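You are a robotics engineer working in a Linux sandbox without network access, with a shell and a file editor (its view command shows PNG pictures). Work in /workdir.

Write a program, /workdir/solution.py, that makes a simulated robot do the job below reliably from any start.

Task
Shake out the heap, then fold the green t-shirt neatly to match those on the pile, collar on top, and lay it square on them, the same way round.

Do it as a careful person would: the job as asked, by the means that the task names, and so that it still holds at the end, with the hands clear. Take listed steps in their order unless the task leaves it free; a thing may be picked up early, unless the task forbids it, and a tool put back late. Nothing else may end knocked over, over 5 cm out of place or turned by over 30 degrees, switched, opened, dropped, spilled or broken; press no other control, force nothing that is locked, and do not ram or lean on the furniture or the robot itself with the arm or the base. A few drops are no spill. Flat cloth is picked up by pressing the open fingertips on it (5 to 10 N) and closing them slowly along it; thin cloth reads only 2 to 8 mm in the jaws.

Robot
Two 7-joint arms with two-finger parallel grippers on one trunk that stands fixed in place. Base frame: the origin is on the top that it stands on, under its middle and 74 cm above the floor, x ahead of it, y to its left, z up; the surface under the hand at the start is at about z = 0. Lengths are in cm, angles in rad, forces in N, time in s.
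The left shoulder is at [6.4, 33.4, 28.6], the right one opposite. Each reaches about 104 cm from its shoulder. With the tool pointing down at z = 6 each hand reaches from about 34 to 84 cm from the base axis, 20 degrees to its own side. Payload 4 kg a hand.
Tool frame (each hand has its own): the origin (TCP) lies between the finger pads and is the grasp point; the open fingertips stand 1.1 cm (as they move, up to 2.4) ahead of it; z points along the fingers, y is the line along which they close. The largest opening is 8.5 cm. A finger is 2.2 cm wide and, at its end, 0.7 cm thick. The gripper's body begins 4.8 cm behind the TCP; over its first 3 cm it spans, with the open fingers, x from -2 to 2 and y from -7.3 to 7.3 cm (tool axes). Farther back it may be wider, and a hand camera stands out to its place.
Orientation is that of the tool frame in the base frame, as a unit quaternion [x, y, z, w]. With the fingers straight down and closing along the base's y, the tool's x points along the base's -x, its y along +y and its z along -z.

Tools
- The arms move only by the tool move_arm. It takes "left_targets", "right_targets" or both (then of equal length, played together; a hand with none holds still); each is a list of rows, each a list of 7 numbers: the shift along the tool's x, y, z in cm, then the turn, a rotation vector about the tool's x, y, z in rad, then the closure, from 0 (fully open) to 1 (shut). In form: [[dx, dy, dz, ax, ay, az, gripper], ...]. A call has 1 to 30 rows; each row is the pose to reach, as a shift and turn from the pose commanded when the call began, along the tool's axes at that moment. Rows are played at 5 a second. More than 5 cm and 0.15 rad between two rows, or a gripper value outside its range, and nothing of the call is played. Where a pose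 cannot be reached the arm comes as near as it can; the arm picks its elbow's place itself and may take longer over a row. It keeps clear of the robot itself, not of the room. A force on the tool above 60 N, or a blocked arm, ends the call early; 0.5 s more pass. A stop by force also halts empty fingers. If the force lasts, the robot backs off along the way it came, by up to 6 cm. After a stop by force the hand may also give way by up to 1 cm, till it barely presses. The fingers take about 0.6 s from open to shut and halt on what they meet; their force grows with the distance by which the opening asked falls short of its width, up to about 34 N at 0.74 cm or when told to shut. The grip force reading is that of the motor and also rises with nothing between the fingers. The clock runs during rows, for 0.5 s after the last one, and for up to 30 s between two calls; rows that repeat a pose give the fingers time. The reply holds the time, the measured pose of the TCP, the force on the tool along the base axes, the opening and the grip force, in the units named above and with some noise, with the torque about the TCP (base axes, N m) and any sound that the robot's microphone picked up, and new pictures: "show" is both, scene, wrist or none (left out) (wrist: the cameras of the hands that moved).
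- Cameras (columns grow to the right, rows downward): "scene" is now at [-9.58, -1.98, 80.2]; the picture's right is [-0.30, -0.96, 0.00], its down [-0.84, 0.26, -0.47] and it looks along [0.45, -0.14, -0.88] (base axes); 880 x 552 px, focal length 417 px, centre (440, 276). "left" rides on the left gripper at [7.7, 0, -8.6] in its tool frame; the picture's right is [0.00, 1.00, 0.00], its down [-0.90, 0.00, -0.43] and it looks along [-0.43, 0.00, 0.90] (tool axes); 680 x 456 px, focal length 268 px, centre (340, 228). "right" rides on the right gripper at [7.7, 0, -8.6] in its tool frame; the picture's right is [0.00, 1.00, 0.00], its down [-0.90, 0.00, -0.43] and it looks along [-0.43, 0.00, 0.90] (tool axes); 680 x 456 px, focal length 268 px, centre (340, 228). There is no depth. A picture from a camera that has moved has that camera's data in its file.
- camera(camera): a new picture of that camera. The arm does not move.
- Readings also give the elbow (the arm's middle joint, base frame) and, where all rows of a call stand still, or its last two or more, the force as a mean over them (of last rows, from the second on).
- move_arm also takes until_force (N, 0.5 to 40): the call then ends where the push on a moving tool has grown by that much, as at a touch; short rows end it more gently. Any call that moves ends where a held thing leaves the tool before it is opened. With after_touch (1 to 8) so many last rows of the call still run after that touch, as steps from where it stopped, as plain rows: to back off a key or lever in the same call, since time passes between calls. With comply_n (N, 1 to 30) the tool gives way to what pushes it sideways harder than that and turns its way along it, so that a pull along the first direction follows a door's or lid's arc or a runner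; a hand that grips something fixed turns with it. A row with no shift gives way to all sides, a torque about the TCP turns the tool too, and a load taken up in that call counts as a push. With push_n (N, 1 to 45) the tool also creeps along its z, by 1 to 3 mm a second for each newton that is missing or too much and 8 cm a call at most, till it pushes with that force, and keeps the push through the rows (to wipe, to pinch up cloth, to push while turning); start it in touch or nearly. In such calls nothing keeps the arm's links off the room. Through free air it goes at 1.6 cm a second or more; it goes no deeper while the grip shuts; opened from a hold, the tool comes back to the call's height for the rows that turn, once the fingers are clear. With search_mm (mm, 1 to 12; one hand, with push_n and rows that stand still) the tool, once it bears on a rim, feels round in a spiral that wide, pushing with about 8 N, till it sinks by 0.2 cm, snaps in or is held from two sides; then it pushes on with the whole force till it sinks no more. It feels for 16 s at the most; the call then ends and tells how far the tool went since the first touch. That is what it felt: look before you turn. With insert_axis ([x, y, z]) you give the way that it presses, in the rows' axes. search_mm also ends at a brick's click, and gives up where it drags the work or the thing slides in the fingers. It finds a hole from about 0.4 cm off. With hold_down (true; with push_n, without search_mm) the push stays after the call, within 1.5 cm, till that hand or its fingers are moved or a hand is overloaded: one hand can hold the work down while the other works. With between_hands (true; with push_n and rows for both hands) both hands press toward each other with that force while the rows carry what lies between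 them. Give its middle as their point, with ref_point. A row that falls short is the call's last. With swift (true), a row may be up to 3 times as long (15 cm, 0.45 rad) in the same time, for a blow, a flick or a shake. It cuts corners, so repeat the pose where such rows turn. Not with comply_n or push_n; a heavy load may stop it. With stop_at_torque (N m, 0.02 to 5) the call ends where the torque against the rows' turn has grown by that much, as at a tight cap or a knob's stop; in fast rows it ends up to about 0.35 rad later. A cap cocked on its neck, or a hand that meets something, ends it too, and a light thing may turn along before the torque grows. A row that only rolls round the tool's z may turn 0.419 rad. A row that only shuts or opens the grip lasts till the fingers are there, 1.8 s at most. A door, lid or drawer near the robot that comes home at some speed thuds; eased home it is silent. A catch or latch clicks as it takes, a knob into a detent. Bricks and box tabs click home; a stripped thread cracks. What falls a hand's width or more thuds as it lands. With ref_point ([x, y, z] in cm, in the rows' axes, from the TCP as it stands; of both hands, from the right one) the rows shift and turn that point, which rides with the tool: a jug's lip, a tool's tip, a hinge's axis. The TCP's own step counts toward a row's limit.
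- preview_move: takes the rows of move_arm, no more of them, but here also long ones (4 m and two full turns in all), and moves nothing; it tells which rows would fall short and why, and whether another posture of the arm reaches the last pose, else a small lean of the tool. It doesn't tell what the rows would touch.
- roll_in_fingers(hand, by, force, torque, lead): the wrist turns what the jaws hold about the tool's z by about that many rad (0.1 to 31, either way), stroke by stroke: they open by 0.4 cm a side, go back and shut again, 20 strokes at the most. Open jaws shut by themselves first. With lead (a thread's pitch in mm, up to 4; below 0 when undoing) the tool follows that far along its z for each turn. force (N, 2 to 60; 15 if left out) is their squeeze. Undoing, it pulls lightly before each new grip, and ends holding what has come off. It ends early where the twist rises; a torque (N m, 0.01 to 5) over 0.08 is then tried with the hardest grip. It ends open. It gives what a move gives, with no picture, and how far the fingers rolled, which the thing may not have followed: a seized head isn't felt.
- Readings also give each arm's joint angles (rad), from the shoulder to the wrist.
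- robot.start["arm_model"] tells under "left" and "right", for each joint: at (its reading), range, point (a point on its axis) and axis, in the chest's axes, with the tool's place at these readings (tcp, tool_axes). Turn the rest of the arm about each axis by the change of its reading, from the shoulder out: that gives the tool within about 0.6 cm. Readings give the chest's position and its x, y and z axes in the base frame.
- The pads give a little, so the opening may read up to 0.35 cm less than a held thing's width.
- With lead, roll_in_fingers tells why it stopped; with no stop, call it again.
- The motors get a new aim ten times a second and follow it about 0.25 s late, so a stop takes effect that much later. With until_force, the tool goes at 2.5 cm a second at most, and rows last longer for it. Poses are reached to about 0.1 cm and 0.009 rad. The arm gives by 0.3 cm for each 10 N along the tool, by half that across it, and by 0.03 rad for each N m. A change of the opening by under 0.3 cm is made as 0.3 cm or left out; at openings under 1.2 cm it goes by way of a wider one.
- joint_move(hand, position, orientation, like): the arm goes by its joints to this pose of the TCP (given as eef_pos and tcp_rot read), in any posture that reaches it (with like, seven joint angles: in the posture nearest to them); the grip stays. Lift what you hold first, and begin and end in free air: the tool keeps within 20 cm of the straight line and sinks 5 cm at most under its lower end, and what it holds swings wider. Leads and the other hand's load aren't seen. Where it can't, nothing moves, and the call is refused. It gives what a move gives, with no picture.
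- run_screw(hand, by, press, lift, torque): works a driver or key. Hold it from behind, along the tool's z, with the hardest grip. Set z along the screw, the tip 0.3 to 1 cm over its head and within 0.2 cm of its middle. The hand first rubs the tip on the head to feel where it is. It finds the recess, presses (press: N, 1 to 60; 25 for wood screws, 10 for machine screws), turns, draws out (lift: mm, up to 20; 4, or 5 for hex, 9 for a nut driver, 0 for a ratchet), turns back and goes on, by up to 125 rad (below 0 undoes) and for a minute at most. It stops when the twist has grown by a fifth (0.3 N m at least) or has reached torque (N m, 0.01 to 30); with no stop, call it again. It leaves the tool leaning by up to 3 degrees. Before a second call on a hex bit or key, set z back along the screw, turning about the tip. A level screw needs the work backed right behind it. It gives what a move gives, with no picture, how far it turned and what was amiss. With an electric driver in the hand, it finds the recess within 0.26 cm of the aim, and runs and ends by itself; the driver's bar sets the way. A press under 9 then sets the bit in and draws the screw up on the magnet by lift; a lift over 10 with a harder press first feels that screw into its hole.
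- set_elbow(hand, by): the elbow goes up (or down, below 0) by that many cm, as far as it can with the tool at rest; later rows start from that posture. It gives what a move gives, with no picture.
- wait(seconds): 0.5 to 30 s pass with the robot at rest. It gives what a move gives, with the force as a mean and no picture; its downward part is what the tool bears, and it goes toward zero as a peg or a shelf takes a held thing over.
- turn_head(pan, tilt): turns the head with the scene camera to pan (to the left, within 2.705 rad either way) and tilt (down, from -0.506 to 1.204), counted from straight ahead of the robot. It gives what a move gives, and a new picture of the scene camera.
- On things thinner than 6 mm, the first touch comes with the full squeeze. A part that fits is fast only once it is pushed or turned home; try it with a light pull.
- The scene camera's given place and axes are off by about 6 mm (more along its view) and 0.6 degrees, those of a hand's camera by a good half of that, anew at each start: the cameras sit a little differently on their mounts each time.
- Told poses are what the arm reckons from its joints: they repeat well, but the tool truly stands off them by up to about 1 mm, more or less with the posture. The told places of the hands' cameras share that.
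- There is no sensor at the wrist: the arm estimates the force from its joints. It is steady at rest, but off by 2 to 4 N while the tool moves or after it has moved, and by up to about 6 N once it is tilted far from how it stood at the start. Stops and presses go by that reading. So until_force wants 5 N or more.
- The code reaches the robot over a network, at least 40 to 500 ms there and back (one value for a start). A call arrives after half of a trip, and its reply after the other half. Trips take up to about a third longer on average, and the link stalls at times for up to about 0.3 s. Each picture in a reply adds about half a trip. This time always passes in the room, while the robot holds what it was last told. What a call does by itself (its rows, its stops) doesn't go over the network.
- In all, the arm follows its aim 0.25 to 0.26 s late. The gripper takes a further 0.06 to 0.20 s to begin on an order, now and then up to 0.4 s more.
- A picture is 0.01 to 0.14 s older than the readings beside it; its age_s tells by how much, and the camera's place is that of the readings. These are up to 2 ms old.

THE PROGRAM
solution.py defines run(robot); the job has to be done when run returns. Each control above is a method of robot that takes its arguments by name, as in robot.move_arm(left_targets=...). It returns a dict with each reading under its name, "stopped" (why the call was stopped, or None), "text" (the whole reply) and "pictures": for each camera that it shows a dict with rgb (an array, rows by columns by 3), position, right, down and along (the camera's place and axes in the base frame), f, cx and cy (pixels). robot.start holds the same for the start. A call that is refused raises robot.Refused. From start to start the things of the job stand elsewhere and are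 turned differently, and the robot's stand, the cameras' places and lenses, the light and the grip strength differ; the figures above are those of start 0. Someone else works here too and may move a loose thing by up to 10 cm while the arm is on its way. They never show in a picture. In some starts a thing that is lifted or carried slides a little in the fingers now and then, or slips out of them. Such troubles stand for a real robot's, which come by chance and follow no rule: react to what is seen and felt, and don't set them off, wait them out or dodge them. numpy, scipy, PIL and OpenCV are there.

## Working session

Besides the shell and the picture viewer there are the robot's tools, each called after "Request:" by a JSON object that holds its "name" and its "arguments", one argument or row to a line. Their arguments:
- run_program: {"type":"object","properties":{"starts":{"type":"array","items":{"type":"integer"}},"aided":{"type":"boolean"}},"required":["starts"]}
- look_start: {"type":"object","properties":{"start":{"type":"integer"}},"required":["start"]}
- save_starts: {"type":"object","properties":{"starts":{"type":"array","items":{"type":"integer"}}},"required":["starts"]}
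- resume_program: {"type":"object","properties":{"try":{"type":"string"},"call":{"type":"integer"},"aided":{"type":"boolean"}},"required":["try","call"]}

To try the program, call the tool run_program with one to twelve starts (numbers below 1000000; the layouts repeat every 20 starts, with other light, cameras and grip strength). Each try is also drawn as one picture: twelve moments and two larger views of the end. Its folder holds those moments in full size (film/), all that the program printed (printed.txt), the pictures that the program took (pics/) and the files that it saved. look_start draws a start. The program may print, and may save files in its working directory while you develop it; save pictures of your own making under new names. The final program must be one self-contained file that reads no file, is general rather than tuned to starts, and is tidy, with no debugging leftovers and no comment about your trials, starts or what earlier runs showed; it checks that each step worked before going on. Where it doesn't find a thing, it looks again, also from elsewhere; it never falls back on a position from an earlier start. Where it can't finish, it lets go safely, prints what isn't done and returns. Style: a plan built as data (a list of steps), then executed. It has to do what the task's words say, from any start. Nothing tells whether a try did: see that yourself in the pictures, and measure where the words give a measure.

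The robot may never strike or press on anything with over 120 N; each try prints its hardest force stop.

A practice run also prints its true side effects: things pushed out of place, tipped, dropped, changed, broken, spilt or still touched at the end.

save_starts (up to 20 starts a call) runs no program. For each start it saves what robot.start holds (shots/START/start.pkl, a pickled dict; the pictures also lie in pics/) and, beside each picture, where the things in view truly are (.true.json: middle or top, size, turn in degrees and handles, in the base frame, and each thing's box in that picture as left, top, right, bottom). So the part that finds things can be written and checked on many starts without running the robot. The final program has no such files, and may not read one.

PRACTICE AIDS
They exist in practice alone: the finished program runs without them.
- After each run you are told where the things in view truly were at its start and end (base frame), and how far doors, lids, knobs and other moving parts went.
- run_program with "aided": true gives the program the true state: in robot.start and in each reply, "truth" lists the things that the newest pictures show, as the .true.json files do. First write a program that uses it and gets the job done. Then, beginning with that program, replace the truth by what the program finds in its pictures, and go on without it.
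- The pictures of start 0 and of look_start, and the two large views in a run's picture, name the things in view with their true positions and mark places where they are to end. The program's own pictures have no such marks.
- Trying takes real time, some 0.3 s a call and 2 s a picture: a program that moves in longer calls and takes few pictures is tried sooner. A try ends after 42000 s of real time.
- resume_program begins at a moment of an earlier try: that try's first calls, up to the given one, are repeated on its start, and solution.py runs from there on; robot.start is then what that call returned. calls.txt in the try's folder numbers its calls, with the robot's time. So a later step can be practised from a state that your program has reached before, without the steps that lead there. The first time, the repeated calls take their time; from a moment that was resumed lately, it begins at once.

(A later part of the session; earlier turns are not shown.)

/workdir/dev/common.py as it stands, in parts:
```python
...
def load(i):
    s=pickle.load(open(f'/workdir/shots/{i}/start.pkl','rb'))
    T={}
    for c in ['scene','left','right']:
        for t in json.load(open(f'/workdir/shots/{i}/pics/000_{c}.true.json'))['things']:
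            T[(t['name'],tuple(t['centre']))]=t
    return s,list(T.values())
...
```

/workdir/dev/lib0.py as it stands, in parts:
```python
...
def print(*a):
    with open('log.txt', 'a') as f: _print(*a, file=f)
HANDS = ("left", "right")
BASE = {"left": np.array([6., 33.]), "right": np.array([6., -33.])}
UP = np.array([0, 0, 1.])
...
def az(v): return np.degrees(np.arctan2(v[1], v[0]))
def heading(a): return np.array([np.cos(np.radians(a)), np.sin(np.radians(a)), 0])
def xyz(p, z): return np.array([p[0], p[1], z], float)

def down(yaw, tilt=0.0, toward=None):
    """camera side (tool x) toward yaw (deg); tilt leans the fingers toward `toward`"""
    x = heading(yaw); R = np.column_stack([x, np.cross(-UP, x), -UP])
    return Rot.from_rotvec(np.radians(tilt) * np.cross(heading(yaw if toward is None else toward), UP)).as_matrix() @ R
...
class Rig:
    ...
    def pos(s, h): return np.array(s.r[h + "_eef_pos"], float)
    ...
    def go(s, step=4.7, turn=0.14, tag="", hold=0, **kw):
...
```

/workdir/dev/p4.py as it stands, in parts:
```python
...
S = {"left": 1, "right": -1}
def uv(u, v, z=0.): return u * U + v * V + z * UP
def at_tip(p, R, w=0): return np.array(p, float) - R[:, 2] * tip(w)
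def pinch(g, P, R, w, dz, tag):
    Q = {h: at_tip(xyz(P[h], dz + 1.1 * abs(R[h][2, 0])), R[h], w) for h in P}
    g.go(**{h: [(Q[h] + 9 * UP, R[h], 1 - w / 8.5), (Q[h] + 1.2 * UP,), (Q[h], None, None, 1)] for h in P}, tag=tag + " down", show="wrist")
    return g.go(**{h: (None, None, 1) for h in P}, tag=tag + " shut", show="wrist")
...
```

```bash
cd /workdir; cat dev/p4.py; cat dev/fake.py; cat dev/common.py
```

```text
U, V = heading(-45), heading(45)
S = {"left": 1, "right": -1}
def uv(u, v, z=0.): return u * U + v * V + z * UP
def at_tip(p, R, w=0): return np.array(p, float) - R[:, 2] * tip(w)
def pinch(g, P, R, w, dz, tag):
    Q = {h: at_tip(xyz(P[h], dz + 1.1 * abs(R[h][2, 0])), R[h], w) for h in P}
    g.go(**{h: [(Q[h] + 9 * UP, R[h], 1 - w / 8.5), (Q[h] + 1.2 * UP,), (Q[h], None, None, 1)] for h in P}, tag=tag + " down", show="wrist")
    return g.go(**{h: (None, None, 1) for h in P}, tag=tag + " shut", show="wrist")
def run(robot):
    g = Rig(robot); dry = hasattr(robot, "A")
    t = g.shirt(); c = np.array(t["centre"])
    key = int(robot.start["pictures"]["scene"]["f"] * 10) % 12
    pile = max((q for q in g.truth if "folded" in q["name"]), key=lambda q: q["centre"][2])
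    reach = (22, 24, 26)[key % 3]; w4 = (3, 5)[key % 2]
    print("variant", key, reach, w4)
    a0 = az(np.array(t["neck"]) - c)
    inward = {"left": heading(a0 + 146), "right": heading(a0 - 30)}
    P = {"left": np.array(t["own_corners"][2]) - 0.2 * inward["left"] + 1.2 * heading(a0 + 58), "right": np.array(t["own_corners"][3]) - 0.8 * inward["right"]}
    R = {h: down(az(-inward[h]), 8, az(inward[h])) for h in HANDS}
    g.jump("left", xyz(P["left"], 24), R["left"]); g.jump("right", xyz(P["right"], 24), R["right"])
    pinch(g, P, R, 3.2, -0.1, "G1")
    e = heading(115); mid = np.array([31., 1, 40])
    Rr = {"left": down(200), "right": down(-50)}
    g.go(**{h: [(xyz(P[h], 15),), (mid + e * S[h] * 23, Rr[h])] for h in HANDS}, tag="lift", show="scene")
    g.fast(**{h: [(mid + e * S[h] * 23 + UP * d,) for d in (-6, -6, 4, 4, -6, -6, 2)] for h in HANDS}, tag="shake")
    b = heading(205); hem = np.array([32., 1, 0])
    g.go(**{h: [(hem + b * d + UP * z + e * S[h] * half,) for d, z, half in ((-2, 35, 23), (2, 28, 23), (13, 17, 20), (16, 11, 17))] for h in HANDS}, tag="lay1")
    g.go(**{h: [(g.pos(h) + UP * 0.6, None, 0.55, 1), (g.pos(h) + UP * 1.5, None, None, 2), (xyz(g.pos(h) + e * S[h] * 3, 26),)] for h in HANDS}, tag="release", show="both")
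    t = g.shirt(); h0, h1 = (np.array(t["own_corners"][k]) for k in (0, 1))
    if dry: h0, h1 = hem - e * 15, hem + e * 15
    e = unit(xyz(h1 - h0, 0)); m = (h0 + h1) / 2
    P = {h: m + e * S[h] * 9.0 for h in HANDS}
    R = {h: down(az(e) - 90) for h in HANDS}
    g.fast(**{h: (xyz(P[h], 20), R[h], 0.6) for h in HANDS}, show="wrist")
    pinch(g, P, R, 3.2, 0.0, "G2")
    e = heading(92); f = heading(2); top = np.array([11., 0, 0])
    R = {h: down(2) for h in HANDS}
    g.go(**{h: [(xyz(P[h] - 4 * f, 18),), (top + 12 * f + e * S[h] * 8.8 + 45 * UP, R[h])] for h in HANDS}, tag="lift2")
    g.fast(**{h: [(top + 12 * f + e * S[h] * 8.8 + UP * z,) for z in (49, 49, 42, 42, 49, 49, 46)] for h in HANDS}, tag="shake", show="scene")
    g.go(**{h: [(top + d * f + e * S[h] * 8.8 + UP * z,) for d, z in ((4, 46), (5, 41), (15, 28), (39, 5))] for h in HANDS}, tag="lay2", show="both")
    g.go(left=[(g.pos("left") + UP * 0.6, None, 0.55, 1), (g.pos("left") + UP * 1.5, None, None, 2), ([40, 14, 22], down(-20)), ([22, 6, 24], down(-60))], tag="release", show="both")
    t = g.shirt(); neck = np.array(t["neck"]) if not dry else top + 3 * f
    P = {"left": neck - e * 9.0 + f * 1.0}
    span = np.linalg.norm((g.pos("right") - P["left"])[:2]); print("span", span)
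    pinch(g, P, {"left": down(2)}, 3.2, 0.0, "G3")
    span = float(np.clip(span, 34, 39))
    u0, v0 = -4, 11
    def line(m, h): return {"left": uv(u0, v0 + m, h + 2.4), "right": uv(u0 + span, v0 + m, h + 2.4)}
    R = {"left": down(-45, 12, 135), "right": down(-45)}
    g.go(left=[(xyz(P["left"], 15),), (line(5, 37)["left"], R["left"])], right=[(xyz(g.pos("right"), 15),), (line(5, 37)["right"], R["right"])], tag="lift3", hold=2, show="both")
    g.go(**{h: [(line(m, z)[h],) for m, z in ((reach, 17),)] for h in HANDS}, step=3, tag="layA", show="both")
    g.go(**{h: [(line(m, z)[h],) for m, z in ((16, 18), (7, 10), (0, 1))] for h in HANDS}, step=3, tag="layB", show="both")
    g.go(**{h: [(g.pos(h) + UP * 0.4, None, 0.6, 1), (g.pos(h) + UP * 1.2, None, None, 2), (xyz(g.pos(h), 14),), ({"left": [25, 22, 30], "right": [36, -22, 30]}[h], down(45))] for h in HANDS}, tag="release", show="both")
    P = {"left": uv(u0 + 18.5, v0 + 16.5), "right": uv(u0 + 18.5, v0 + 2)}
    R = {"left": down(45, 15, 225), "right": down(45, 12, 45)}
    pinch(g, P, R, w4, 0.15, "G4")
    d = heading(pile["yaw"] - 90); e = heading(pile["yaw"]); pc = xyz(pile["centre"], 6.3)
    Rp = {"left": down(az(e), 35, az(e) - 20 + 180), "right": down(az(e))}
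    def over(s_, h): return {k: at_tip(pc + d * s_ + e * S[k] * 7.2 + UP * h, Rp[k]) for k in HANDS}
    Rm = {"left": down(90, 20, 270), "right": down(90, 8, 90)}
    g.go(**{h: [(xyz(g.pos(h), 30),), (at_tip(np.array([34, -12 + S[h] * 7.2, 32]), Rm[h]), Rm[h]), (over(-9, 24)[h], Rp[h])] for h in HANDS}, tag="carry", hold=2, show="both")
    g.go(**{h: [(over(s_, z)[h],) for s_, z in ((-9, 21), (-4, 14), (10.5, 2.5))] for h in HANDS}, step=3, tag="place", show="both")
    g.go(**{h: [(g.pos(h) + UP * 0.4, None, 0.6, 1), (g.pos(h) + UP * 1.2, None, None, 2), (xyz(g.pos(h), 18),), ({"left": [32, 5, 30], "right": xyz(pc + 6 * heading(0), 32)}[h], down(0))] for h in HANDS}, tag="release", show="both")
"""kinematics-only stand-in for dry runs"""
import sys, numpy as np
from common import *; from kin import *
def segd(a,b,c,d):
    A=a+np.linspace(0,1,12)[:,None]*(b-a); B=c+np.linspace(0,1,12)[:,None]*(d-c)
    return np.linalg.norm(A[:,None]-B[None],axis=-1).min()
def caps(A,q):
    p,R,P,_=A.fk(q); x,y,z=R.T
    return {'base':(P[0]*[1,1,0],P[1],4.7),'upper':(P[1],P[3],4.7),'fore':(P[3],P[5],4.2),'wrist':(P[5],p-8*z,4.0),'fing':(p-5*z,p+1.5*z,1.6),'link':(p-5.5*z-4.3*y,p-5.5*z+4.3*y,2),'cam':(p-9.5*z,p-9.5*z+7.7*x,2.6),'vis':(p-18*z+5*x-3*y,p-18*z+5*x+3*y,2.2)}
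MAST={'foot':(np.zeros(3),np.array([0,0,6.]),5.5),'brk':(np.array([-7,0,11.]),np.array([4,0,11.]),3),'pole':(np.array([0,0,12.]),np.array([-14,0,78.]),2.2),'head':(np.array([-14,-4,80.]),np.array([-14,4,80.]),5)}
def gaps(f):
    C={h:caps(f.A[h],f.q[h]) for h in f.A}; out=[]
    for a,(p,q,r) in C['left'].items():
        for b,(c,d,e) in C['right'].items(): out.append((segd(p,q,c,d)-r-e,f'L{a}-R{b}'))
    for h in C:
        for a,(p,q,r) in C[h].items():
            if a!='base':
                for b,(c,d,e) in MAST.items(): out.append((segd(p,q,c,d)-r-e,f'{h}{a}-{b}'))
                out.append((71.5-max(p[0]-p[1],q[0]-q[1])/2**.5-r-1,f'{h}{a}-endwall')); out.append((min(p[0]+p[1],q[0]+q[1])/2**.5+36-r-1,f'{h}{a}-backwall'))
            if a in('wrist','link','cam','vis'):
                for b in('base','upper'): c,d,e=C[h][b]; out.append((segd(p,q,c,d)-r-e,f'{h}{a}-own{b}'))
    return min(out)
class Refused(Exception): pass
class Fake:
    Refused=Refused
    def __init__(s,i):
        s.start,T=load(i); s.start['truth']=T; s.A={h:Arm(s.start,h) for h in('left','right')}; s.q={h:s.A[h].at.copy() for h in s.A}; s.t=0; s.g={h:0 for h in s.A}
    def reply(s,text=''):
        r=dict(s.start); r['t']=round(s.t,1); r['text']=text or 't: 0'; r.pop('truth')
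        for h in s.A:
            p,R,P,_=s.A[h].fk(s.q[h]); r[h+'_eef_pos']=p.round(2).tolist(); r[h+'_tcp_rot']=Rot.from_matrix(R).as_quat().tolist(); r[h+'_joint angles']=s.q[h].round(2).tolist(); r[h+'_width']=max(.4,8.5*(1-s.g[h]))
        return r
    def move_arm(s,swift=False,**kw):
        txt=[]; H=[h for h in s.A if kw.get(h+'_targets')]; n=len(kw[H[0]+'_targets']); assert n<=30
        Z={h:s.A[h].fk(s.q[h])[:2] for h in H}; L=dict(Z); worst=(9,''); short=(0,'')
        for k in range(n):
            for h in H:
                r=kw[h+'_targets'][k]; p0,R0=Z[h]; lp,lR=L[h]
                p=p0+R0@r[:3]; R=R0@Rot.from_rotvec(r[3:6]).as_matrix(); assert 0<=r[6]<=1
                assert np.linalg.norm(p-lp)<=(15 if swift else 5) and Rot.from_matrix(lR.T@R).magnitude()<=(.45 if swift else .15),(h,k)
                L[h]=p,R; s.q[h],e,ev=s.A[h].track(s.q[h],p,R); s.g[h]=r[6]
                if e>.4: short=max(short,(e,f'{h} row {k}/{n} short {e:.1f} p={p.round()} q={s.q[h].round(2)}'))
            d,nm=gaps(s); worst=min(worst,(d,f'row {k}/{n} gap {d:.1f} {nm}'))
        if short[0]: txt.append('@'+short[1])
        if worst[0]<2: txt.append(worst[1])
        s.t+=n*.2+.8
        return s.reply('\n'.join(txt))
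    def joint_move(s,hand,position,orientation,like): s.q[hand]=np.array(like); s.t+=3; return s.reply()
    def camera(s,camera): s.t+=.5; return s.reply()
    def turn_head(s,pan,tilt): s.t+=1.5; return s.reply()
    def wait(s,seconds): s.t+=seconds; return s.reply()
if __name__=='__main__':
    sys.path.insert(0,'/workdir'); import solution
    solution.print=print
    for i in sys.argv[1:]: print('=====',i); solution.run(Fake(int(i)))
import pickle, json, numpy as np, cv2
def load(i):
    s=pickle.load(open(f'/workdir/shots/{i}/start.pkl','rb'))
    T={}
    for c in ['scene','left','right']:
        for t in json.load(open(f'/workdir/shots/{i}/pics/000_{c}.true.json'))['things']:
            T[(t['name'],tuple(t['centre']))]=t
    return s,list(T.values())
def proj(p,P):
    d=np.asarray(P,float)-np.asarray(p['position'])
    z=d@np.asarray(p['along'])
    return np.stack([p['cx']+p['f']*(d@np.asarray(p['right']))/z,p['cy']+p['f']*(d@np.asarray(p['down']))/z],-1)
def unproj(p,uv,z=0):
    uv=np.asarray(uv,float)
    r=np.asarray(p['along'])+((uv[...,0:1]-p['cx'])*np.asarray(p['right'])+(uv[...,1:2]-p['cy'])*np.asarray(p['down']))/p['f']
    o=np.asarray(p['position'])
    return o+r*((z-o[2])/r[...,2:3])
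def ortho(p,x0=-40,x1=80,y0=-80,y1=60,res=4,z=0,grid=True):
    xs=x1-(np.arange(int((x1-x0)*res))+.5)/res; ys=y1-(np.arange(int((y1-y0)*res))+.5)/res
    X,Y=np.meshgrid(xs,ys,indexing='ij')
    uv=proj(p,np.stack([X,Y,X*0+z],-1)).astype(np.float32)
    im=cv2.remap(p['rgb'],uv[...,0],uv[...,1],cv2.INTER_LINEAR)
    if grid:
        o=im.copy()
        for x in range(int(np.ceil(x0/10)*10),int(x1)+1,10):
            r=int((x1-x)*res); cv2.line(o,(0,r),(im.shape[1],r),(255,255,0) if x else (255,0,0),1); cv2.putText(im,str(x),(2,r-2),0,.35,(255,0,255),1);cv2.putText(o,str(x),(2,r-2),0,.35,(255,0,255),1)
        for y in range(int(np.ceil(y0/10)*10),int(y1)+1,10):
            c=int((y1-y)*res); cv2.line(o,(c,0),(c,im.shape[0]),(255,255,0) if y else (255,0,0),1); cv2.putText(im,str(y),(c+2,10),0,.35,(255,0,255),1);cv2.putText(o,str(y),(c+2,10),0,.35,(255,0,255),1)
        im=cv2.addWeighted(im,.75,o,.25,0)
    return im
def loadpic(path):
    p=json.load(open(path[:-4]+'.json')); p={k:(np.array(v) if isinstance(v,list) else v) for k,v in p.items()}
    p['rgb']=cv2.imread(path)[...,::-1].copy(); return p
def tile(ims,n):
    h=max(i.shape[0] for i in ims); w=max(i.shape[1] for i in ims)
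    ims=[np.pad(i,((0,h-i.shape[0]),(0,w-i.shape[1]),(0,0))) for i in ims]
    while len(ims)%n: ims.append(ims[0]*0)
    return np.vstack([np.hstack(ims[k:k+n]) for k in range(0,len(ims),n)])
def save(path,im): cv2.imwrite(path,im[...,::-1])
import glob
def gm(im,g=.7): return (255*(im/255.)**g).astype(np.uint8)
def pics(run,cam=''): return sorted(glob.glob(f'/workdir/runs/{run}/pics/*{cam}.png'))
def sheet(paths,n=3,k=1.,out='v',flip=()):
    ims=[]
    for i,p in enumerate(paths):
        im=gm(loadpic(p)['rgb'])
        if i in flip: im=im[::-1,::-1].copy()
        im=cv2.resize(im,None,fx=k*680/im.shape[1],fy=k*680/im.shape[1],interpolation=cv2.INTER_AREA)
        cv2.putText(im,p.split('/')[-3]+' '+p.split('/')[-1][:-4],(5,15),0,.5,(255,0,0),1); ims.append(im)
    save(f'/workdir/pics/{out}.png',tile(ims,n))
def crop(path,c,w,h=None,size=600,g=.6):
    p=loadpic(path); h=h or w
    if len(c)==3: c=proj(p,c)
    im=cv2.getRectSubPix(p['rgb'],(int(w),int(h)),(float(c[0]),float(c[1])))
    return gm(cv2.resize(im,None,fx=size/w,fy=size/w,interpolation=cv2.INTER_CUBIC),g)
```

View /workdir/start0/pics/000_scene.png

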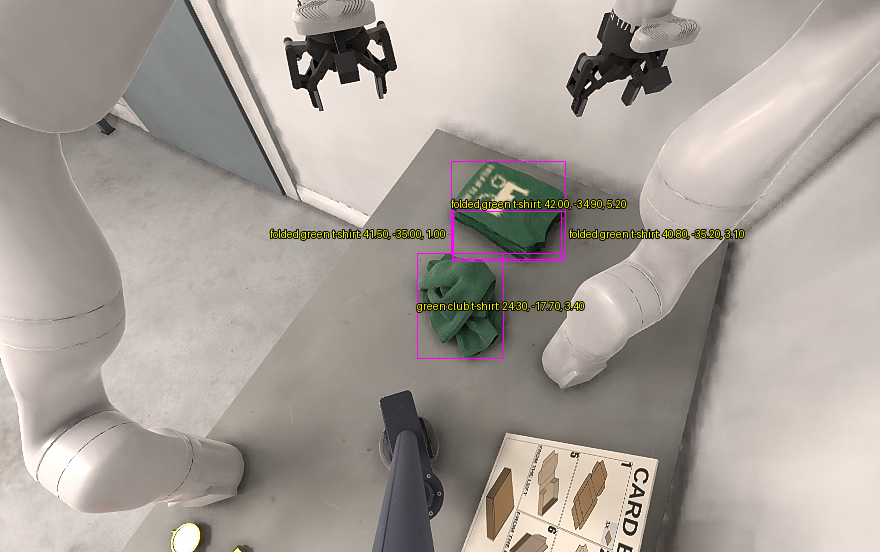

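```bash
cd /workdir; ls runs/004_start0 runs/004_start0/pics; cat runs/004_start0/log.txt | cut -c1-220 | head -70; cat dev/p3.py
```

```text
runs/004_start0:
calls.txt
film
film.png
log.txt
pics
printed.txt
solution.py

runs/004_start0/pics:
000_left.json
000_left.png
000_right.json
000_right.png
000_scene.json
000_scene.png
004_left.json
004_left.png
004_right.json
004_right.png
005_left.json
005_left.png
005_right.json
005_right.png
006_left.json
006_left.png
006_right.json
006_right.png
008_left.json
008_left.png
008_right.json
008_right.png
008_scene.json
008_scene.png
009_left.json
009_left.png
009_right.json
009_right.png
009_scene.json
009_scene.png
011_scene.json
011_scene.png
012_left.json
012_left.png
012_right.json
012_right.png
012_scene.json
012_scene.png
013_left.json
013_left.png
013_right.json
013_right.png
014_scene.json
014_scene.png
variant 0 2.5 0.0 False
like [1.56 0.48 0.   1.34 0.22 1.33 1.5 ] 0.0
[jump] t=3.4 real=7 stop=None 
    left p=[13.07, -16.5, 27.98] F=[1.4, 0.4, 1.2] w=8.51 g=0.0 q=[1.522, 0.476, -0.054, 1.344, 0.241, 1.333, 1.482]
    T [24.3, -17.7, 3.4] [[28.8, -11.1, 0.1], [25.2, -17.3, 0.1], [13.7, -15.3, 0.1], [33.7, -18.3, 0.1]] [17.0, -23.0, 0.8] 0.19
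like [ 0.41  0.22  0.    1.72 -0.06  1.4  -0.29] 0.01
[jump] t=11.2 real=25 stop=None 
    right p=[34.96, -18.12, 28.04] F=[0.1, 0.2, 1.2] w=8.51 g=0.0 q=[0.386, 0.223, -0.033, 1.716, -0.056, 1.401, -0.298]
    T [24.3, -17.7, 3.4] [[28.8, -11.1, 0.1], [25.2, -17.3, 0.1], [13.7, -15.3, 0.1], [33.7, -18.3, 0.1]] [17.0, -23.0, 0.8] 0.19
[] t=12.7 real=31 stop=None 
    left p=[10.37, -16.6, 15.19] F=[1.5, -0.2, 2.6] w=2.53 g=0.1 q=[1.583, 0.607, -0.04, 1.562, 0.274, 1.011, 1.339] 
    right p=[37.67, -17.96, 15.15] F=[-0.2, -0.9, 0.7] w=2.5 g=0.0 q=[0.368, 0.445, -0.03, 1.864, -0.054, 1.038, -0.258]
    T [24.3, -17.7, 3.4] [[28.8, -11.1, 0.1], [25.2, -17.3, 0.1], [13.7, -15.3, 0.1], [33.7, -18.3, 0.1]] [17.0, -23.0, 0.8] 0.19
[down] t=14.6 real=62 stop=None 
    left p=[13.05, -16.61, 2.74] F=[0.3, -2.9, 5.8] w=2.53 g=0.3 q=[1.559, 0.806, 0.005, 1.667, 0.319, 0.698, 1.304] 
    right p=[35.07, -18.04, 2.64] F=[0.6, -0.1, 6.3] w=2.5 g=0.1 q=[0.384, 0.67, -0.04, 2.053, -0.066, 0.623, -0.251]
    T [24.3, -17.7, 3.3] [[28.8, -11.1, 0.1], [25.2, -17.3, 0.1], [13.7, -15.5, 0.1], [33.6, -18.3, 0.1]] [17.0, -23.0, 0.8] 0.19
[shut] t=18.2 real=196 stop=None 
    left p=[13.12, -16.65, 2.77] F=[0.6, -1.0, 7.7] w=0.38 g=33.4 q=[1.562, 0.803, 0.009, 1.677, 0.326, 0.684, 1.297] 
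    right p=[35.05, -18.12, 2.64] F=[-1.1, 0.0, 7.7] w=0.26 g=33.7 q=[0.377, 0.667, -0.044, 2.058, -0.07, 0.618, -0.248]
    T [24.3, -17.7, 3.3] [[28.8, -11.1, 0.1], [25.2, -17.3, 0.1], [13.8, -16.5, 0.1], [33.2, -18.5, 0.1]] [17.0, -23.0, 0.8] 0.19
[lift] t=21.9 real=341 stop=None 
    left p=[24.13, 12.33, 45.86] F=[-0.5, -0.1, 0.8] w=0.35 g=33.8 q=[1.054, -0.08, 0.18, 1.449, 0.019, 1.778, 1.524] 
    right p=[37.7, -16.5, 45.91] F=[0.4, 1.5, -1.8] w=0.19 g=33.9 q=[0.581, 0.117, 0.12, 1.246, -0.009, 1.78, -1.6]
    T [31.4, -0.4, 28.9] [[37.2, -13.3, 9.9], [24.7, 14.2, 12.4], [24.1, 12.5, 43.1], [38.3, -16.6, 41.2]] [23.8, 0.5, 29.2] 0.23
[stretch] t=27.0 real=514 stop=stopped in row 20 (left hand): the force on the tool changed by as much as was asked; the commanded pose now lies on the row's line, as far along as the tool got 
    left p=[20.57, 20.28, 45.98] F=[2.0, -5.2, 0.4] w=0.35 g=33.3 q=[1.091, -0.283, 0.229, 1.593, 0.068, 1.827, 1.532] 
    right p=[41.42, -24.15, 45.92] F=[-0.1, 4.1, 0.2] w=0.19 g=33.8 q=[0.408, 0.134, 0.213, 1.225, -0.035, 1.785, -1.335]
    ! stopped in row 20 (left hand): the force on the tool changed by as much as was asked; the commanded pose now lies on the row's line, as far along as the tool got
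    T [31.6, -0.1, 35.2] [[37.0, -13.0, 15.8], [25.8, 14.2, 16.4], [20.5, 20.4, 43.2], [41.2, -23.1, 42.2]] [30.7, -0.3, 35.5] 0.14
[shake] t=30.6 real=642 stop=None 
    left p=[20.98, 19.43, 46.0] F=[1.7, -1.3, 0.3] w=0.35 g=34.1 q=[1.082, -0.257, 0.222, 1.576, 0.063, 1.824, 1.536] 
    right p=[40.98, -23.33, 45.91] F=[-1.8, 1.4, -0.7] w=0.19 g=33.2 q=[0.412, 0.129, 0.18, 1.234, -0.024, 1.782, -1.37]
    T [31.5, -0.2, 34.4] [[37.1, -13.4, 14.9], [25.5, 14.1, 15.5], [20.9, 19.6, 43.2], [40.8, -22.5, 41.9]] [30.4, -0.4, 34.3] 0.14
[head] t=31.9 real=684 stop=None
    T [31.5, -0.1, 34.4] [[37.1, -13.3, 14.8], [25.5, 14.3, 15.5], [20.9, 19.6, 43.2], [40.8, -22.5, 41.9]] [30.4, -0.4, 34.3] 0.14
[lay] t=35.4 real=791 stop=None 
    left p=[17.37, 14.33, 13.06] F=[3.1, -2.2, 0.3] w=0.35 g=33.8 q=[1.239, 0.115, 0.237, 2.452, -0.04, 0.585, 1.419] 
    right p=[40.72, -26.6, 13.05] F=[-0.2, 1.6, 0.2] w=0.19 g=34.2 q=[0.305, 0.361, 0.166, 2.079, -0.094, 0.709, -1.21]
    T [33.8, -1.9, 4.9] [[48.2, -6.4, 0.8], [36.2, 12.3, -10.5], [17.3, 14.5, 10.2], [41.0, -25.8, 8.9]] [29.7, -4.0, 1.3] 0.44
[release] t=38.5 real=857 stop=None 
    left p=[17.29, 14.31, 34.96] F=[-0.2, -0.5, -0.8] w=4.29 g=0.0 q=[1.302, -0.229, 0.206, 1.915, 0.049, 1.463, 1.283] 
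    right p=[40.84, -26.54, 34.97] F=[-0.9, 0.7, -0.1] w=4.29 g=0.0 q=[0.346, 0.099, 0.187, 1.616, -0.019, 1.428, -1.288]
    T [32.6, -0.9, 0.4] [[48.2, -6.2, 0.9], [36.9, 11.2, -12.8], [14.6, 15.2, 0.7], [38.1, -23.0, 0.1]] [30.1, -1.5, 0.2] 0.54
[head] t=40.1 real=863 stop=None
    T [32.6, -0.9, 0.4] [[48.2, -6.2, 0.9], [36.9, 11.2, -12.8], [14.6, 15.2, 0.7], [38.1, -23.0, 0.1]] [30.1, -1.5, 0.2] 0.54
def run(robot):
    g = Rig(robot)
    t = g.shirt(); c = np.array(t["centre"])
    key = {24.3: 0, 27.8: 1, 25.9: 2, 29.6: 4, 27.5: 5, 25.7: 6, 26.4: 8, 25.6: 10}.get(round(c[0], 1))
    if key is None: key = {-11.8: 3, -9.5: 7, -17.0: 9, -4.0: 11}[round(c[1], 1)]
    w = (2.5, 4.0)[key % 2]; dz = (0.0, 0.25, -0.15)[key % 3]; radial = key >= 8
    print("variant", key, w, dz, radial)
    a0 = az(np.array(t["neck"]) - c)
    inward = {"left": heading(a0 + 146), "right": heading(a0 - 30)}
    P = {"left": np.array(t["own_corners"][2]) - 0.2 * inward["left"] + 1.2 * heading(a0 + 58), "right": np.array(t["own_corners"][3]) - 0.8 * inward["right"]}
    if radial:
        P = {h: P[h] - 0.7 * inward[h] for h in HANDS}
    R = {}
    for h in HANDS:
        R[h] = down(jaw_yaw(h, P[h], az(inward[h]))) if radial else down(az(-inward[h]), 12, az(inward[h]))
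        P[h] = xyz(P[h], 0) - R[h][:, 2] * tip(w) + UP * (dz + (0 if radial else 0.2))
    g.jump("left", xyz(P["left"], 28), R["left"]); g.jump("right", xyz(P["right"], 28), R["right"])
    g.go(**{h: (P[h] - 13 * R[h][:, 2], None, 1 - w / 8.5) for h in HANDS}, hold=1, show="wrist")
    g.go(**{h: [(P[h] - 1.5 * R[h][:, 2],), (P[h], None, None, 2)] for h in HANDS}, tag="down", show="wrist")
    g.go(**{h: (P[h] + UP * (2.4 - tip(w)), None, 1, 4) for h in HANDS}, hold=2, tag="shut", show="wrist")
    mid = np.array([31., -2, 46]); e = heading(115); S = {"left": 1, "right": -1}
    Rr = {h: down(az(e * S[h]) + (90 if h == "left" else 0) * 1.2) if not radial else R[h] for h in HANDS}
    g.go(**{h: [(xyz(P[h], 18),), (mid + e * S[h] * 16, Rr[h])] for h in HANDS}, tag="lift", show="both")
    g.go(**{h: (mid + e * S[h] * 26,) for h in HANDS}, step=0.5, until_force=6, tag="stretch", show="both")
    Q = {h: g.pos(h) - e * S[h] * 1.0 for h in HANDS}
    g.fast(**{h: [(Q[h] + UP * d,) for d in (-10, -10, 0, 0, -10, -10, 0, 0)] for h in HANDS}, hold=2, tag="shake")
    g.head(-0.1, 0.85)
    half = np.linalg.norm(Q["left"] - Q["right"]) / 2
    e = heading(120)
    g.go(**{h: [(np.array(m) + e * S[h] * half,) for m in ((44, 7, 42), (42, 6, 28), (29, -6, 13))] for h in HANDS}, tag="lay", show="both")
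    g.go(**{h: [(None, None, 0.5, 2), (xyz(g.pos(h), 35),)] for h in HANDS}, tag="release", show="wrist")
    g.head(-0.1, 1.15)
```

```bash
cd /workdir/dev; cat lib0.py p4.py > ../solution.py; python3 fake.py 0 3 7 11 14 2>&1 | grep -E "=====|!|^\[" | grep -B1 -E "=====|!" | grep -v "^--" | cut -c1-200; python3 - <<'E'
from common import *
for i in range(20):
    s,T=load(i)
    sh=[t for t in T if 'club' in t['name']][0]; p=max((q for q in T if 'folded' in q['name']),key=lambda q:q['centre'][2])
    c=np.array(sh['centre']); n=np.array(sh['neck'])-c
    pc=np.array(p['centre'])
    print(i,'heap',c[:2],round(np.degrees(np.arctan2(n[1],n[0]))),'pile',pc[:2],p['yaw'],'uv',((pc[0]-pc[1])/2**.5).round(1),((pc[0]+pc[1])/2**.5).round(1))
E
```

```text
===== 0
[layB] t=50.6 real=1 stop=None 
    ! row 11/12 gap 0.3 leftlink-foot
[release] t=54.8 real=1 stop=None 
    ! row 0/17 gap 0.5 leftlink-foot
[carry] t=65.4 real=1 stop=None 
    ! row 29/30 gap 1.7 Lcam-Rcam
[carry] t=71.2 real=1 stop=None 
    ! row 2/25 gap 0.3 Lcam-Rcam
[release] t=83.0 real=2 stop=None 
===== 3
[G1 down] t=8.0 real=0 stop=None 
    ! row 5/6 gap -0.7 leftcam-brk
[G1 shut] t=9.0 real=0 stop=None 
    ! row 0/1 gap -0.7 leftcam-brk
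[lift] t=12.0 real=0 stop=None 
    ! row 0/11 gap 0.7 leftcam-brk
[layB] t=50.4 real=1 stop=None 
    ! row 11/12 gap 0.3 leftlink-foot
[release] t=54.6 real=1 stop=None 
    ! row 0/17 gap 0.5 leftlink-foot
[carry] t=65.2 real=1 stop=None 
    ! row 29/30 gap -1.6 Lcam-Rcam
[carry] t=70.2 real=1 stop=None 
    ! @right row 18/21 short 3.4 p=[ 38. -44.  33.] q=[ 0.24  0.06  0.6   1.74 -0.04  1.35  3.05]
    ! row 18/21 gap -3.7 Lvis-Rupper
[place] t=73.4 real=2 stop=None 
    ! row 0/12 gap -3.9 Lvis-Rupper
[release] t=81.2 real=2 stop=None 
===== 7
[layB] t=50.6 real=1 stop=None 
    ! row 11/12 gap 0.3 leftlink-foot
[release] t=54.8 real=1 stop=None 
    ! row 0/17 gap 0.5 leftlink-foot
[carry] t=65.4 real=1 stop=None 
    ! row 29/30 gap -0.7 Lcam-Rcam
[carry] t=70.6 real=1 stop=None 
    ! @right row 19/22 short 0.4 p=[ 48. -44.  33.] q=[ 0.15  0.32  0.56  1.45 -0.17  1.42  3.05]
    ! row 0/22 gap -1.1 Lcam-Rcam
[place] t=73.8 real=2 stop=None 
    ! row 0/12 gap 1.5 rightfore-endwall
[release] t=81.8 real=2 stop=None 
===== 11
[layB] t=50.6 real=1 stop=None 
    ! row 11/12 gap 0.3 leftlink-foot
[release] t=54.8 real=1 stop=None 
    ! row 0/17 gap 0.4 leftlink-foot
[carry] t=71.4 real=2 stop=None 
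    ! row 2/26 gap 0.7 Lcam-Rcam
[place] t=74.6 real=2 stop=None 
    ! row 11/12 gap 1.1 rightfore-endwall
[release] t=79.6 real=2 stop=None 
    ! @left row 20/21 short 44.1 p=[32.  5. 30.] q=[ 0.48  1.32 -2.48  1.15  1.16  2.04  3.05]
    ! row 4/21 gap 1.1 rightfore-endwall
===== 14
[layB] t=50.6 real=1 stop=None 
    ! row 11/12 gap 0.3 leftlink-foot
[release] t=54.8 real=1 stop=None 
    ! row 0/17 gap 0.4 leftlink-foot
[carry] t=65.4 real=1 stop=None 
    ! row 29/30 gap -0.9 Lcam-Rcam
[carry] t=70.6 real=2 stop=None 
    ! @right row 19/22 short 2.7 p=[ 38. -45.  33.] q=[ 0.38  0.09  0.82  1.72 -0.07  1.35  3.05]
    ! row 19/22 gap -2.3 Lvis-Rupper
[place] t=73.8 real=2 stop=None 
    ! @right row 1/12 short 0.5 p=[ 38. -45.  30.] q=[ 0.22  0.11  0.65  1.8  -0.07  1.26  3.05]
    ! row 0/12 gap -2.3 Lvis-Rupper
0 heap [ 24.3 -17.7] -144 pile [ 42.  -34.9] 129.0 uv 54.4 5.0
1 heap [ 27.8 -10.8] -139 pile [ 45.5 -28.1] 150.0 uv 52.0 12.3
2 heap [ 22.5 -15.1] -160 pile [ 39.1 -33.5] 112.0 uv 51.3 4.0
3 heap [25.9 -8.4] -172 pile [ 34.1 -32.6] 160.0 uv 47.2 1.1
4 heap [ 0.6 15.9] -174 pile [16.3 -9.3] 140.0 uv 18.1 4.9
5 heap [ 17.9 -14. ] -132 pile [ 45.2 -24.5] 124.0 uv 49.3 14.6
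6 heap [ 24.2 -16.9] -126 pile [ 38.1 -32.8] 117.0 uv 50.1 3.7
7 heap [ 28.4 -11.8] -154 pile [ 46.  -32.2] 152.0 uv 55.3 9.8
8 heap [-0.8 15.7] -159 pile [22.3 -3. ] 146.0 uv 17.9 13.6
9 heap [ 25. -17.] -139 pile [ 43.7 -25. ] 141.0 uv 48.6 13.2
10 heap [ 17.2 -10. ] -170 pile [ 44.9 -30.9] 140.0 uv 53.6 9.9
11 heap [ 29.6 -14.3] -131 pile [ 51.  -27.7] 121.0 uv 55.6 16.5
12 heap [ 27.5 -11.6] -134 pile [ 42.3 -28.6] 162.0 uv 50.1 9.7
13 heap [ 21.3 -16.2] -157 pile [ 38.9 -32.8] 141.0 uv 50.7 4.3
14 heap [ 25.7 -14.2] -126 pile [ 35.7 -33.7] 154.0 uv 49.1 1.4
15 heap [ 25.6 -14.1] -131 pile [ 41.5 -25.8] 157.0 uv 47.6 11.1
16 heap [28.4 -9.5] -161 pile [ 40.4 -26.4] 143.0 uv 47.2 9.9
17 heap [25. -4.] -159 pile [ 41.2 -30.8] 131.0 uv 50.9 7.4
18 heap [26.4 -5.8] -133 pile [ 40.9 -30. ] 154.0 uv 50.1 7.7
19 heap [20.  -6.9] -174 pile [ 38.  -21.4] 146.0 uv 42.0 11.7
```

```bash
cd /workdir/dev; python3 - <<'E'
s=open('p4.py').read()
i=s.index('    P = {"left": uv(u0 + 18.5, v0 + 16.5)')
s=s[:i]+'''    d = heading(pile["yaw"] - 90); e = heading(pile["yaw"]); pc = xyz(pile["centre"], 6.3)
    if mode == "C":
        half = 0; P = {"right": uv(u0 + 18.5, v0 + 9.3)}; R = {"right": down(45)}
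        Rm = {"right": down(90)}; Rp = {"right": down(min(az(e), az(pc[:2] - 9 * d[:2] - BASE["right"]) + 160))}
    elif mode == "B":
        half = 7.8; P = {"left": uv(u0 + 18.5, v0 + 17.3), "right": uv(u0 + 18.5, v0 + 1.4)}
        R = {h: down(-45) for h in HANDS}
        Rm = {"left": down(0, 15, 270), "right": down(0, 5, 90)}
        Rp = {"left": down(az(d), 40, -85), "right": down(az(d), 8, az(d) + 180)}
    else:
        half = 7.2; P = {"left": uv(u0 + 18.5, v0 + 16.5), "right": uv(u0 + 18.5, v0 + 2)}
        R = {"left": down(45, 14, 225), "right": down(35, 12, 45)}
        Rm = {"left": down(80, 30, 270), "right": down(80, 8, 90)}
        Rp = {"left": down(az(e) - 30, 45, -85), "right": down(min(az(e) - 15, az(pc[:2] - 9 * d[:2] - 7 * e[:2] - BASE["right"]) + 150), 8, az(d) + 180)}
    H = list(P)
    pinch(g, P, R, w4, 0.15, "G4")
    def over(s_, h): return {k: at_tip(pc + d * s_ + e * S[k] * half + UP * h, Rp[k]) for k in H}
    g.go(**{h: (xyz(g.pos(h), 28),) for h in H}, tag="lift4", hold=2, show="both")
    g.go(**{h: [(at_tip(np.array([34, -12 + S[h] * half, 30]), Rm[h]), Rm[h]), (over(-9, 24)[h], Rp[h])] for h in H}, tag="carry", hold=2, show="both")
    g.go(**{h: [(over(s_, z)[h],) for s_, z in ((-9, 20), (-4, 14), (10.5, 2.5))] for h in H}, step=3, tag="place", show="both")
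    g.go(**{h: [(g.pos(h) + UP * 0.4, None, 0.6, 1), (g.pos(h) + UP * 1.2, None, None, 2), (xyz(g.pos(h), 20),), ({"left": [36, -5, 30], "right": xyz(pc + 4 * heading(0), 32)}[h], Rm[h])] for h in H}, tag="release", show="both")
'''
s=s.replace('''    reach = (22, 24, 26)[key % 3]; w4 = (3, 5)[key % 2]
    print("variant", key, reach, w4)''','''    key = {(24.3, -17.7): 0, (27.8, -10.8): 1, (22.5, -15.1): 2, (25.9, -8.4): 3, (24.2, -16.9): 4, (28.4, -11.8): 5, (29.6, -14.3): 6, (27.5, -11.6): 7, (21.3, -16.2): 8, (25.7, -14.2): 9, (25.0, -4.0): 10, (26.4, -5.8): 11}[tuple(t["centre"][:2])]
    reach = (21, 23, 25, 27)[key % 4]; w4 = (3.5, 5)[key // 6]; mode = "BAC"[key % 3]
    print("variant", key, reach, w4, mode)''')
s=s.replace('u0, v0 = -4, 11','u0, v0 = -4.5, 11.5').replace('"left": down(-45, 12, 135), "right": down(-45)}','"left": down(-45, 13, 160), "right": down(-45)}')
s=s.replace('''    R = {h: down(az(-inward[h]), 8, az(inward[h])) for h in HANDS}
''','''    R = {h: down(az(-inward[h]), 8, az(inward[h])) for h in HANDS}
    if np.linalg.norm(P["left"][:2] - 7 * inward["left"][:2]) < 13: R["left"] = down(az(inward["left"]), 12, az(-inward["left"]) - 0) if False else down(az(-inward["left"]) - 25, 15, az(-inward["left"]))
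''')
open('p4.py','w').write(s)
E
cat lib0.py p4.py > ../solution.py; python3 fake.py 0 1 2 3 6 7 11 12 13 14 17 18 2>&1 | grep -E "=====|!|^\[|variant" | grep -B1 -E "=====|!|variant" | grep -v "^--" | cut -c1-200
```

```text
===== 0
variant 0 21 3.5 B
[layB] t=50.4 real=1 stop=None 
    ! row 10/11 gap 1.5 leftlink-foot
[release] t=54.6 real=1 stop=None 
    ! row 0/17 gap 1.7 leftlink-foot
[place] t=68.8 real=1 stop=None 
    ! row 11/12 gap 0.9 rightlink-endwall
[release] t=71.8 real=1 stop=None 
    ! row 3/11 gap 0.9 rightlink-endwall
===== 1
variant 1 23 3.5 A
[layB] t=50.4 real=1 stop=None 
    ! row 11/12 gap 1.5 leftlink-foot
[release] t=54.6 real=1 stop=None 
    ! row 0/17 gap 1.7 leftlink-foot
[carry] t=67.6 real=1 stop=None 
    ! row 24/30 gap 0.6 Lcam-Rcam
[release] t=78.8 real=2 stop=None 
    ! @left row 12/13 short 0.7 p=[36. -5. 30.] q=[-0.12  1.14 -2.02  1.76  1.17  1.38  3.05]
===== 2
variant 2 25 3.5 C
[layB] t=50.8 real=1 stop=None 
    ! row 12/13 gap 1.5 leftlink-foot
[release] t=55.0 real=1 stop=None 
    ! row 0/17 gap 1.7 leftlink-foot
[release] t=70.6 real=1 stop=None 
===== 3
variant 3 27 3.5 B
[layB] t=51.0 real=1 stop=None 
    ! row 12/13 gap 1.5 leftlink-foot
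[release] t=55.2 real=1 stop=None 
    ! row 0/17 gap 1.7 leftlink-foot
[release] t=73.8 real=2 stop=None 
===== 6
variant 4 21 3.5 A
[G1 down] t=8.0 real=0 stop=None 
    ! row 1/6 gap 0.6 Lfore-Rupper
[G1 shut] t=9.0 real=0 stop=None 
    ! row 0/1 gap 1.6 Lfore-Rupper
[lift] t=12.6 real=0 stop=None 
    ! row 2/14 gap 0.6 Lfore-Rupper
[layB] t=50.6 real=1 stop=None 
    ! row 10/11 gap 1.5 leftlink-foot
[release] t=54.8 real=1 stop=None 
    ! row 0/17 gap 1.7 leftlink-foot
[release] t=70.6 real=1 stop=None 
===== 7
variant 5 23 3.5 C
[layB] t=50.4 real=1 stop=None 
    ! row 11/12 gap 1.5 leftlink-foot
[release] t=54.6 real=1 stop=None 
    ! row 0/17 gap 1.7 leftlink-foot
[release] t=71.6 real=1 stop=None 
===== 11
variant 6 25 5 B
[layB] t=51.0 real=1 stop=None 
    ! row 12/13 gap 1.5 leftlink-foot
[release] t=55.2 real=1 stop=None 
    ! row 0/17 gap 1.7 leftlink-foot
[place] t=69.0 real=1 stop=None 
    ! row 11/12 gap -2.3 rightvis-endwall
[release] t=72.0 real=1 stop=None 
    ! row 3/11 gap -2.3 rightvis-endwall
===== 12
variant 7 27 5 A
[layB] t=51.0 real=1 stop=None 
    ! row 12/13 gap 1.5 leftlink-foot
[release] t=55.2 real=1 stop=None 
    ! row 0/17 gap 1.7 leftlink-foot
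[carry] t=68.4 real=1 stop=None 
    ! row 23/30 gap -0.4 Lcam-Rcam
[carry] t=72.6 real=1 stop=None 
    ! row 3/17 gap 1.1 Llink-Rcam
[release] t=86.2 real=2 stop=None 
===== 13
variant 8 21 5 C
[layB] t=50.4 real=1 stop=None 
    ! row 10/11 gap 1.5 leftlink-foot
[release] t=54.6 real=1 stop=None 
    ! row 0/17 gap 1.7 leftlink-foot
[release] t=71.2 real=2 stop=None 
===== 14
variant 9 23 5 B
[layB] t=50.6 real=1 stop=None 
    ! row 11/12 gap 1.5 leftlink-foot
[release] t=54.8 real=1 stop=None 
    ! row 0/17 gap 1.7 leftlink-foot
[release] t=73.0 real=2 stop=None 
===== 17
variant 10 25 5 A
[layB] t=50.6 real=1 stop=None 
    ! row 12/13 gap 1.5 leftlink-foot
[release] t=54.8 real=1 stop=None 
    ! row 0/17 gap 1.7 leftlink-foot
[release] t=70.8 real=2 stop=None 
===== 18
variant 11 27 5 C
[layB] t=50.8 real=1 stop=None 
    ! row 12/13 gap 1.5 leftlink-foot
[release] t=55.0 real=1 stop=None 
    ! row 0/17 gap 1.7 leftlink-foot
```

```bash
cd /workdir/dev; python3 - <<'E'
s=open('p4.py').read()
s=s.replace('''"right": down(az(d), 8, az(d) + 180)}''','''"right": down(az(d), 8, az(d) + 180) if pc @ U < 52 else down(az(d) + 10, 12, -45)}''')
open('p4.py','w').write(s)
E
cat lib0.py p4.py > ../solution.py; python3 fake.py 0 11  2>&1 | grep -E "=====|!|^\[|variant" | grep -B1 -E "=====|!|variant" | grep -v "^--" | cut -c1-200
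```

```text
===== 0
variant 0 21 3.5 B
[layB] t=50.4 real=1 stop=None 
    ! row 10/11 gap 1.5 leftlink-foot
[release] t=54.6 real=1 stop=None 
    ! row 0/17 gap 1.7 leftlink-foot
[release] t=72.0 real=2 stop=None 
===== 11
variant 6 25 5 B
[layB] t=51.0 real=1 stop=None 
    ! row 12/13 gap 1.5 leftlink-foot
[release] t=55.2 real=1 stop=None 
    ! row 0/17 gap 1.7 leftlink-foot
[place] t=69.2 real=1 stop=None 
    ! row 11/12 gap 0.2 rightlink-endwall
[release] t=72.2 real=2 stop=None 
    ! row 3/11 gap 0.2 rightlink-endwall
```

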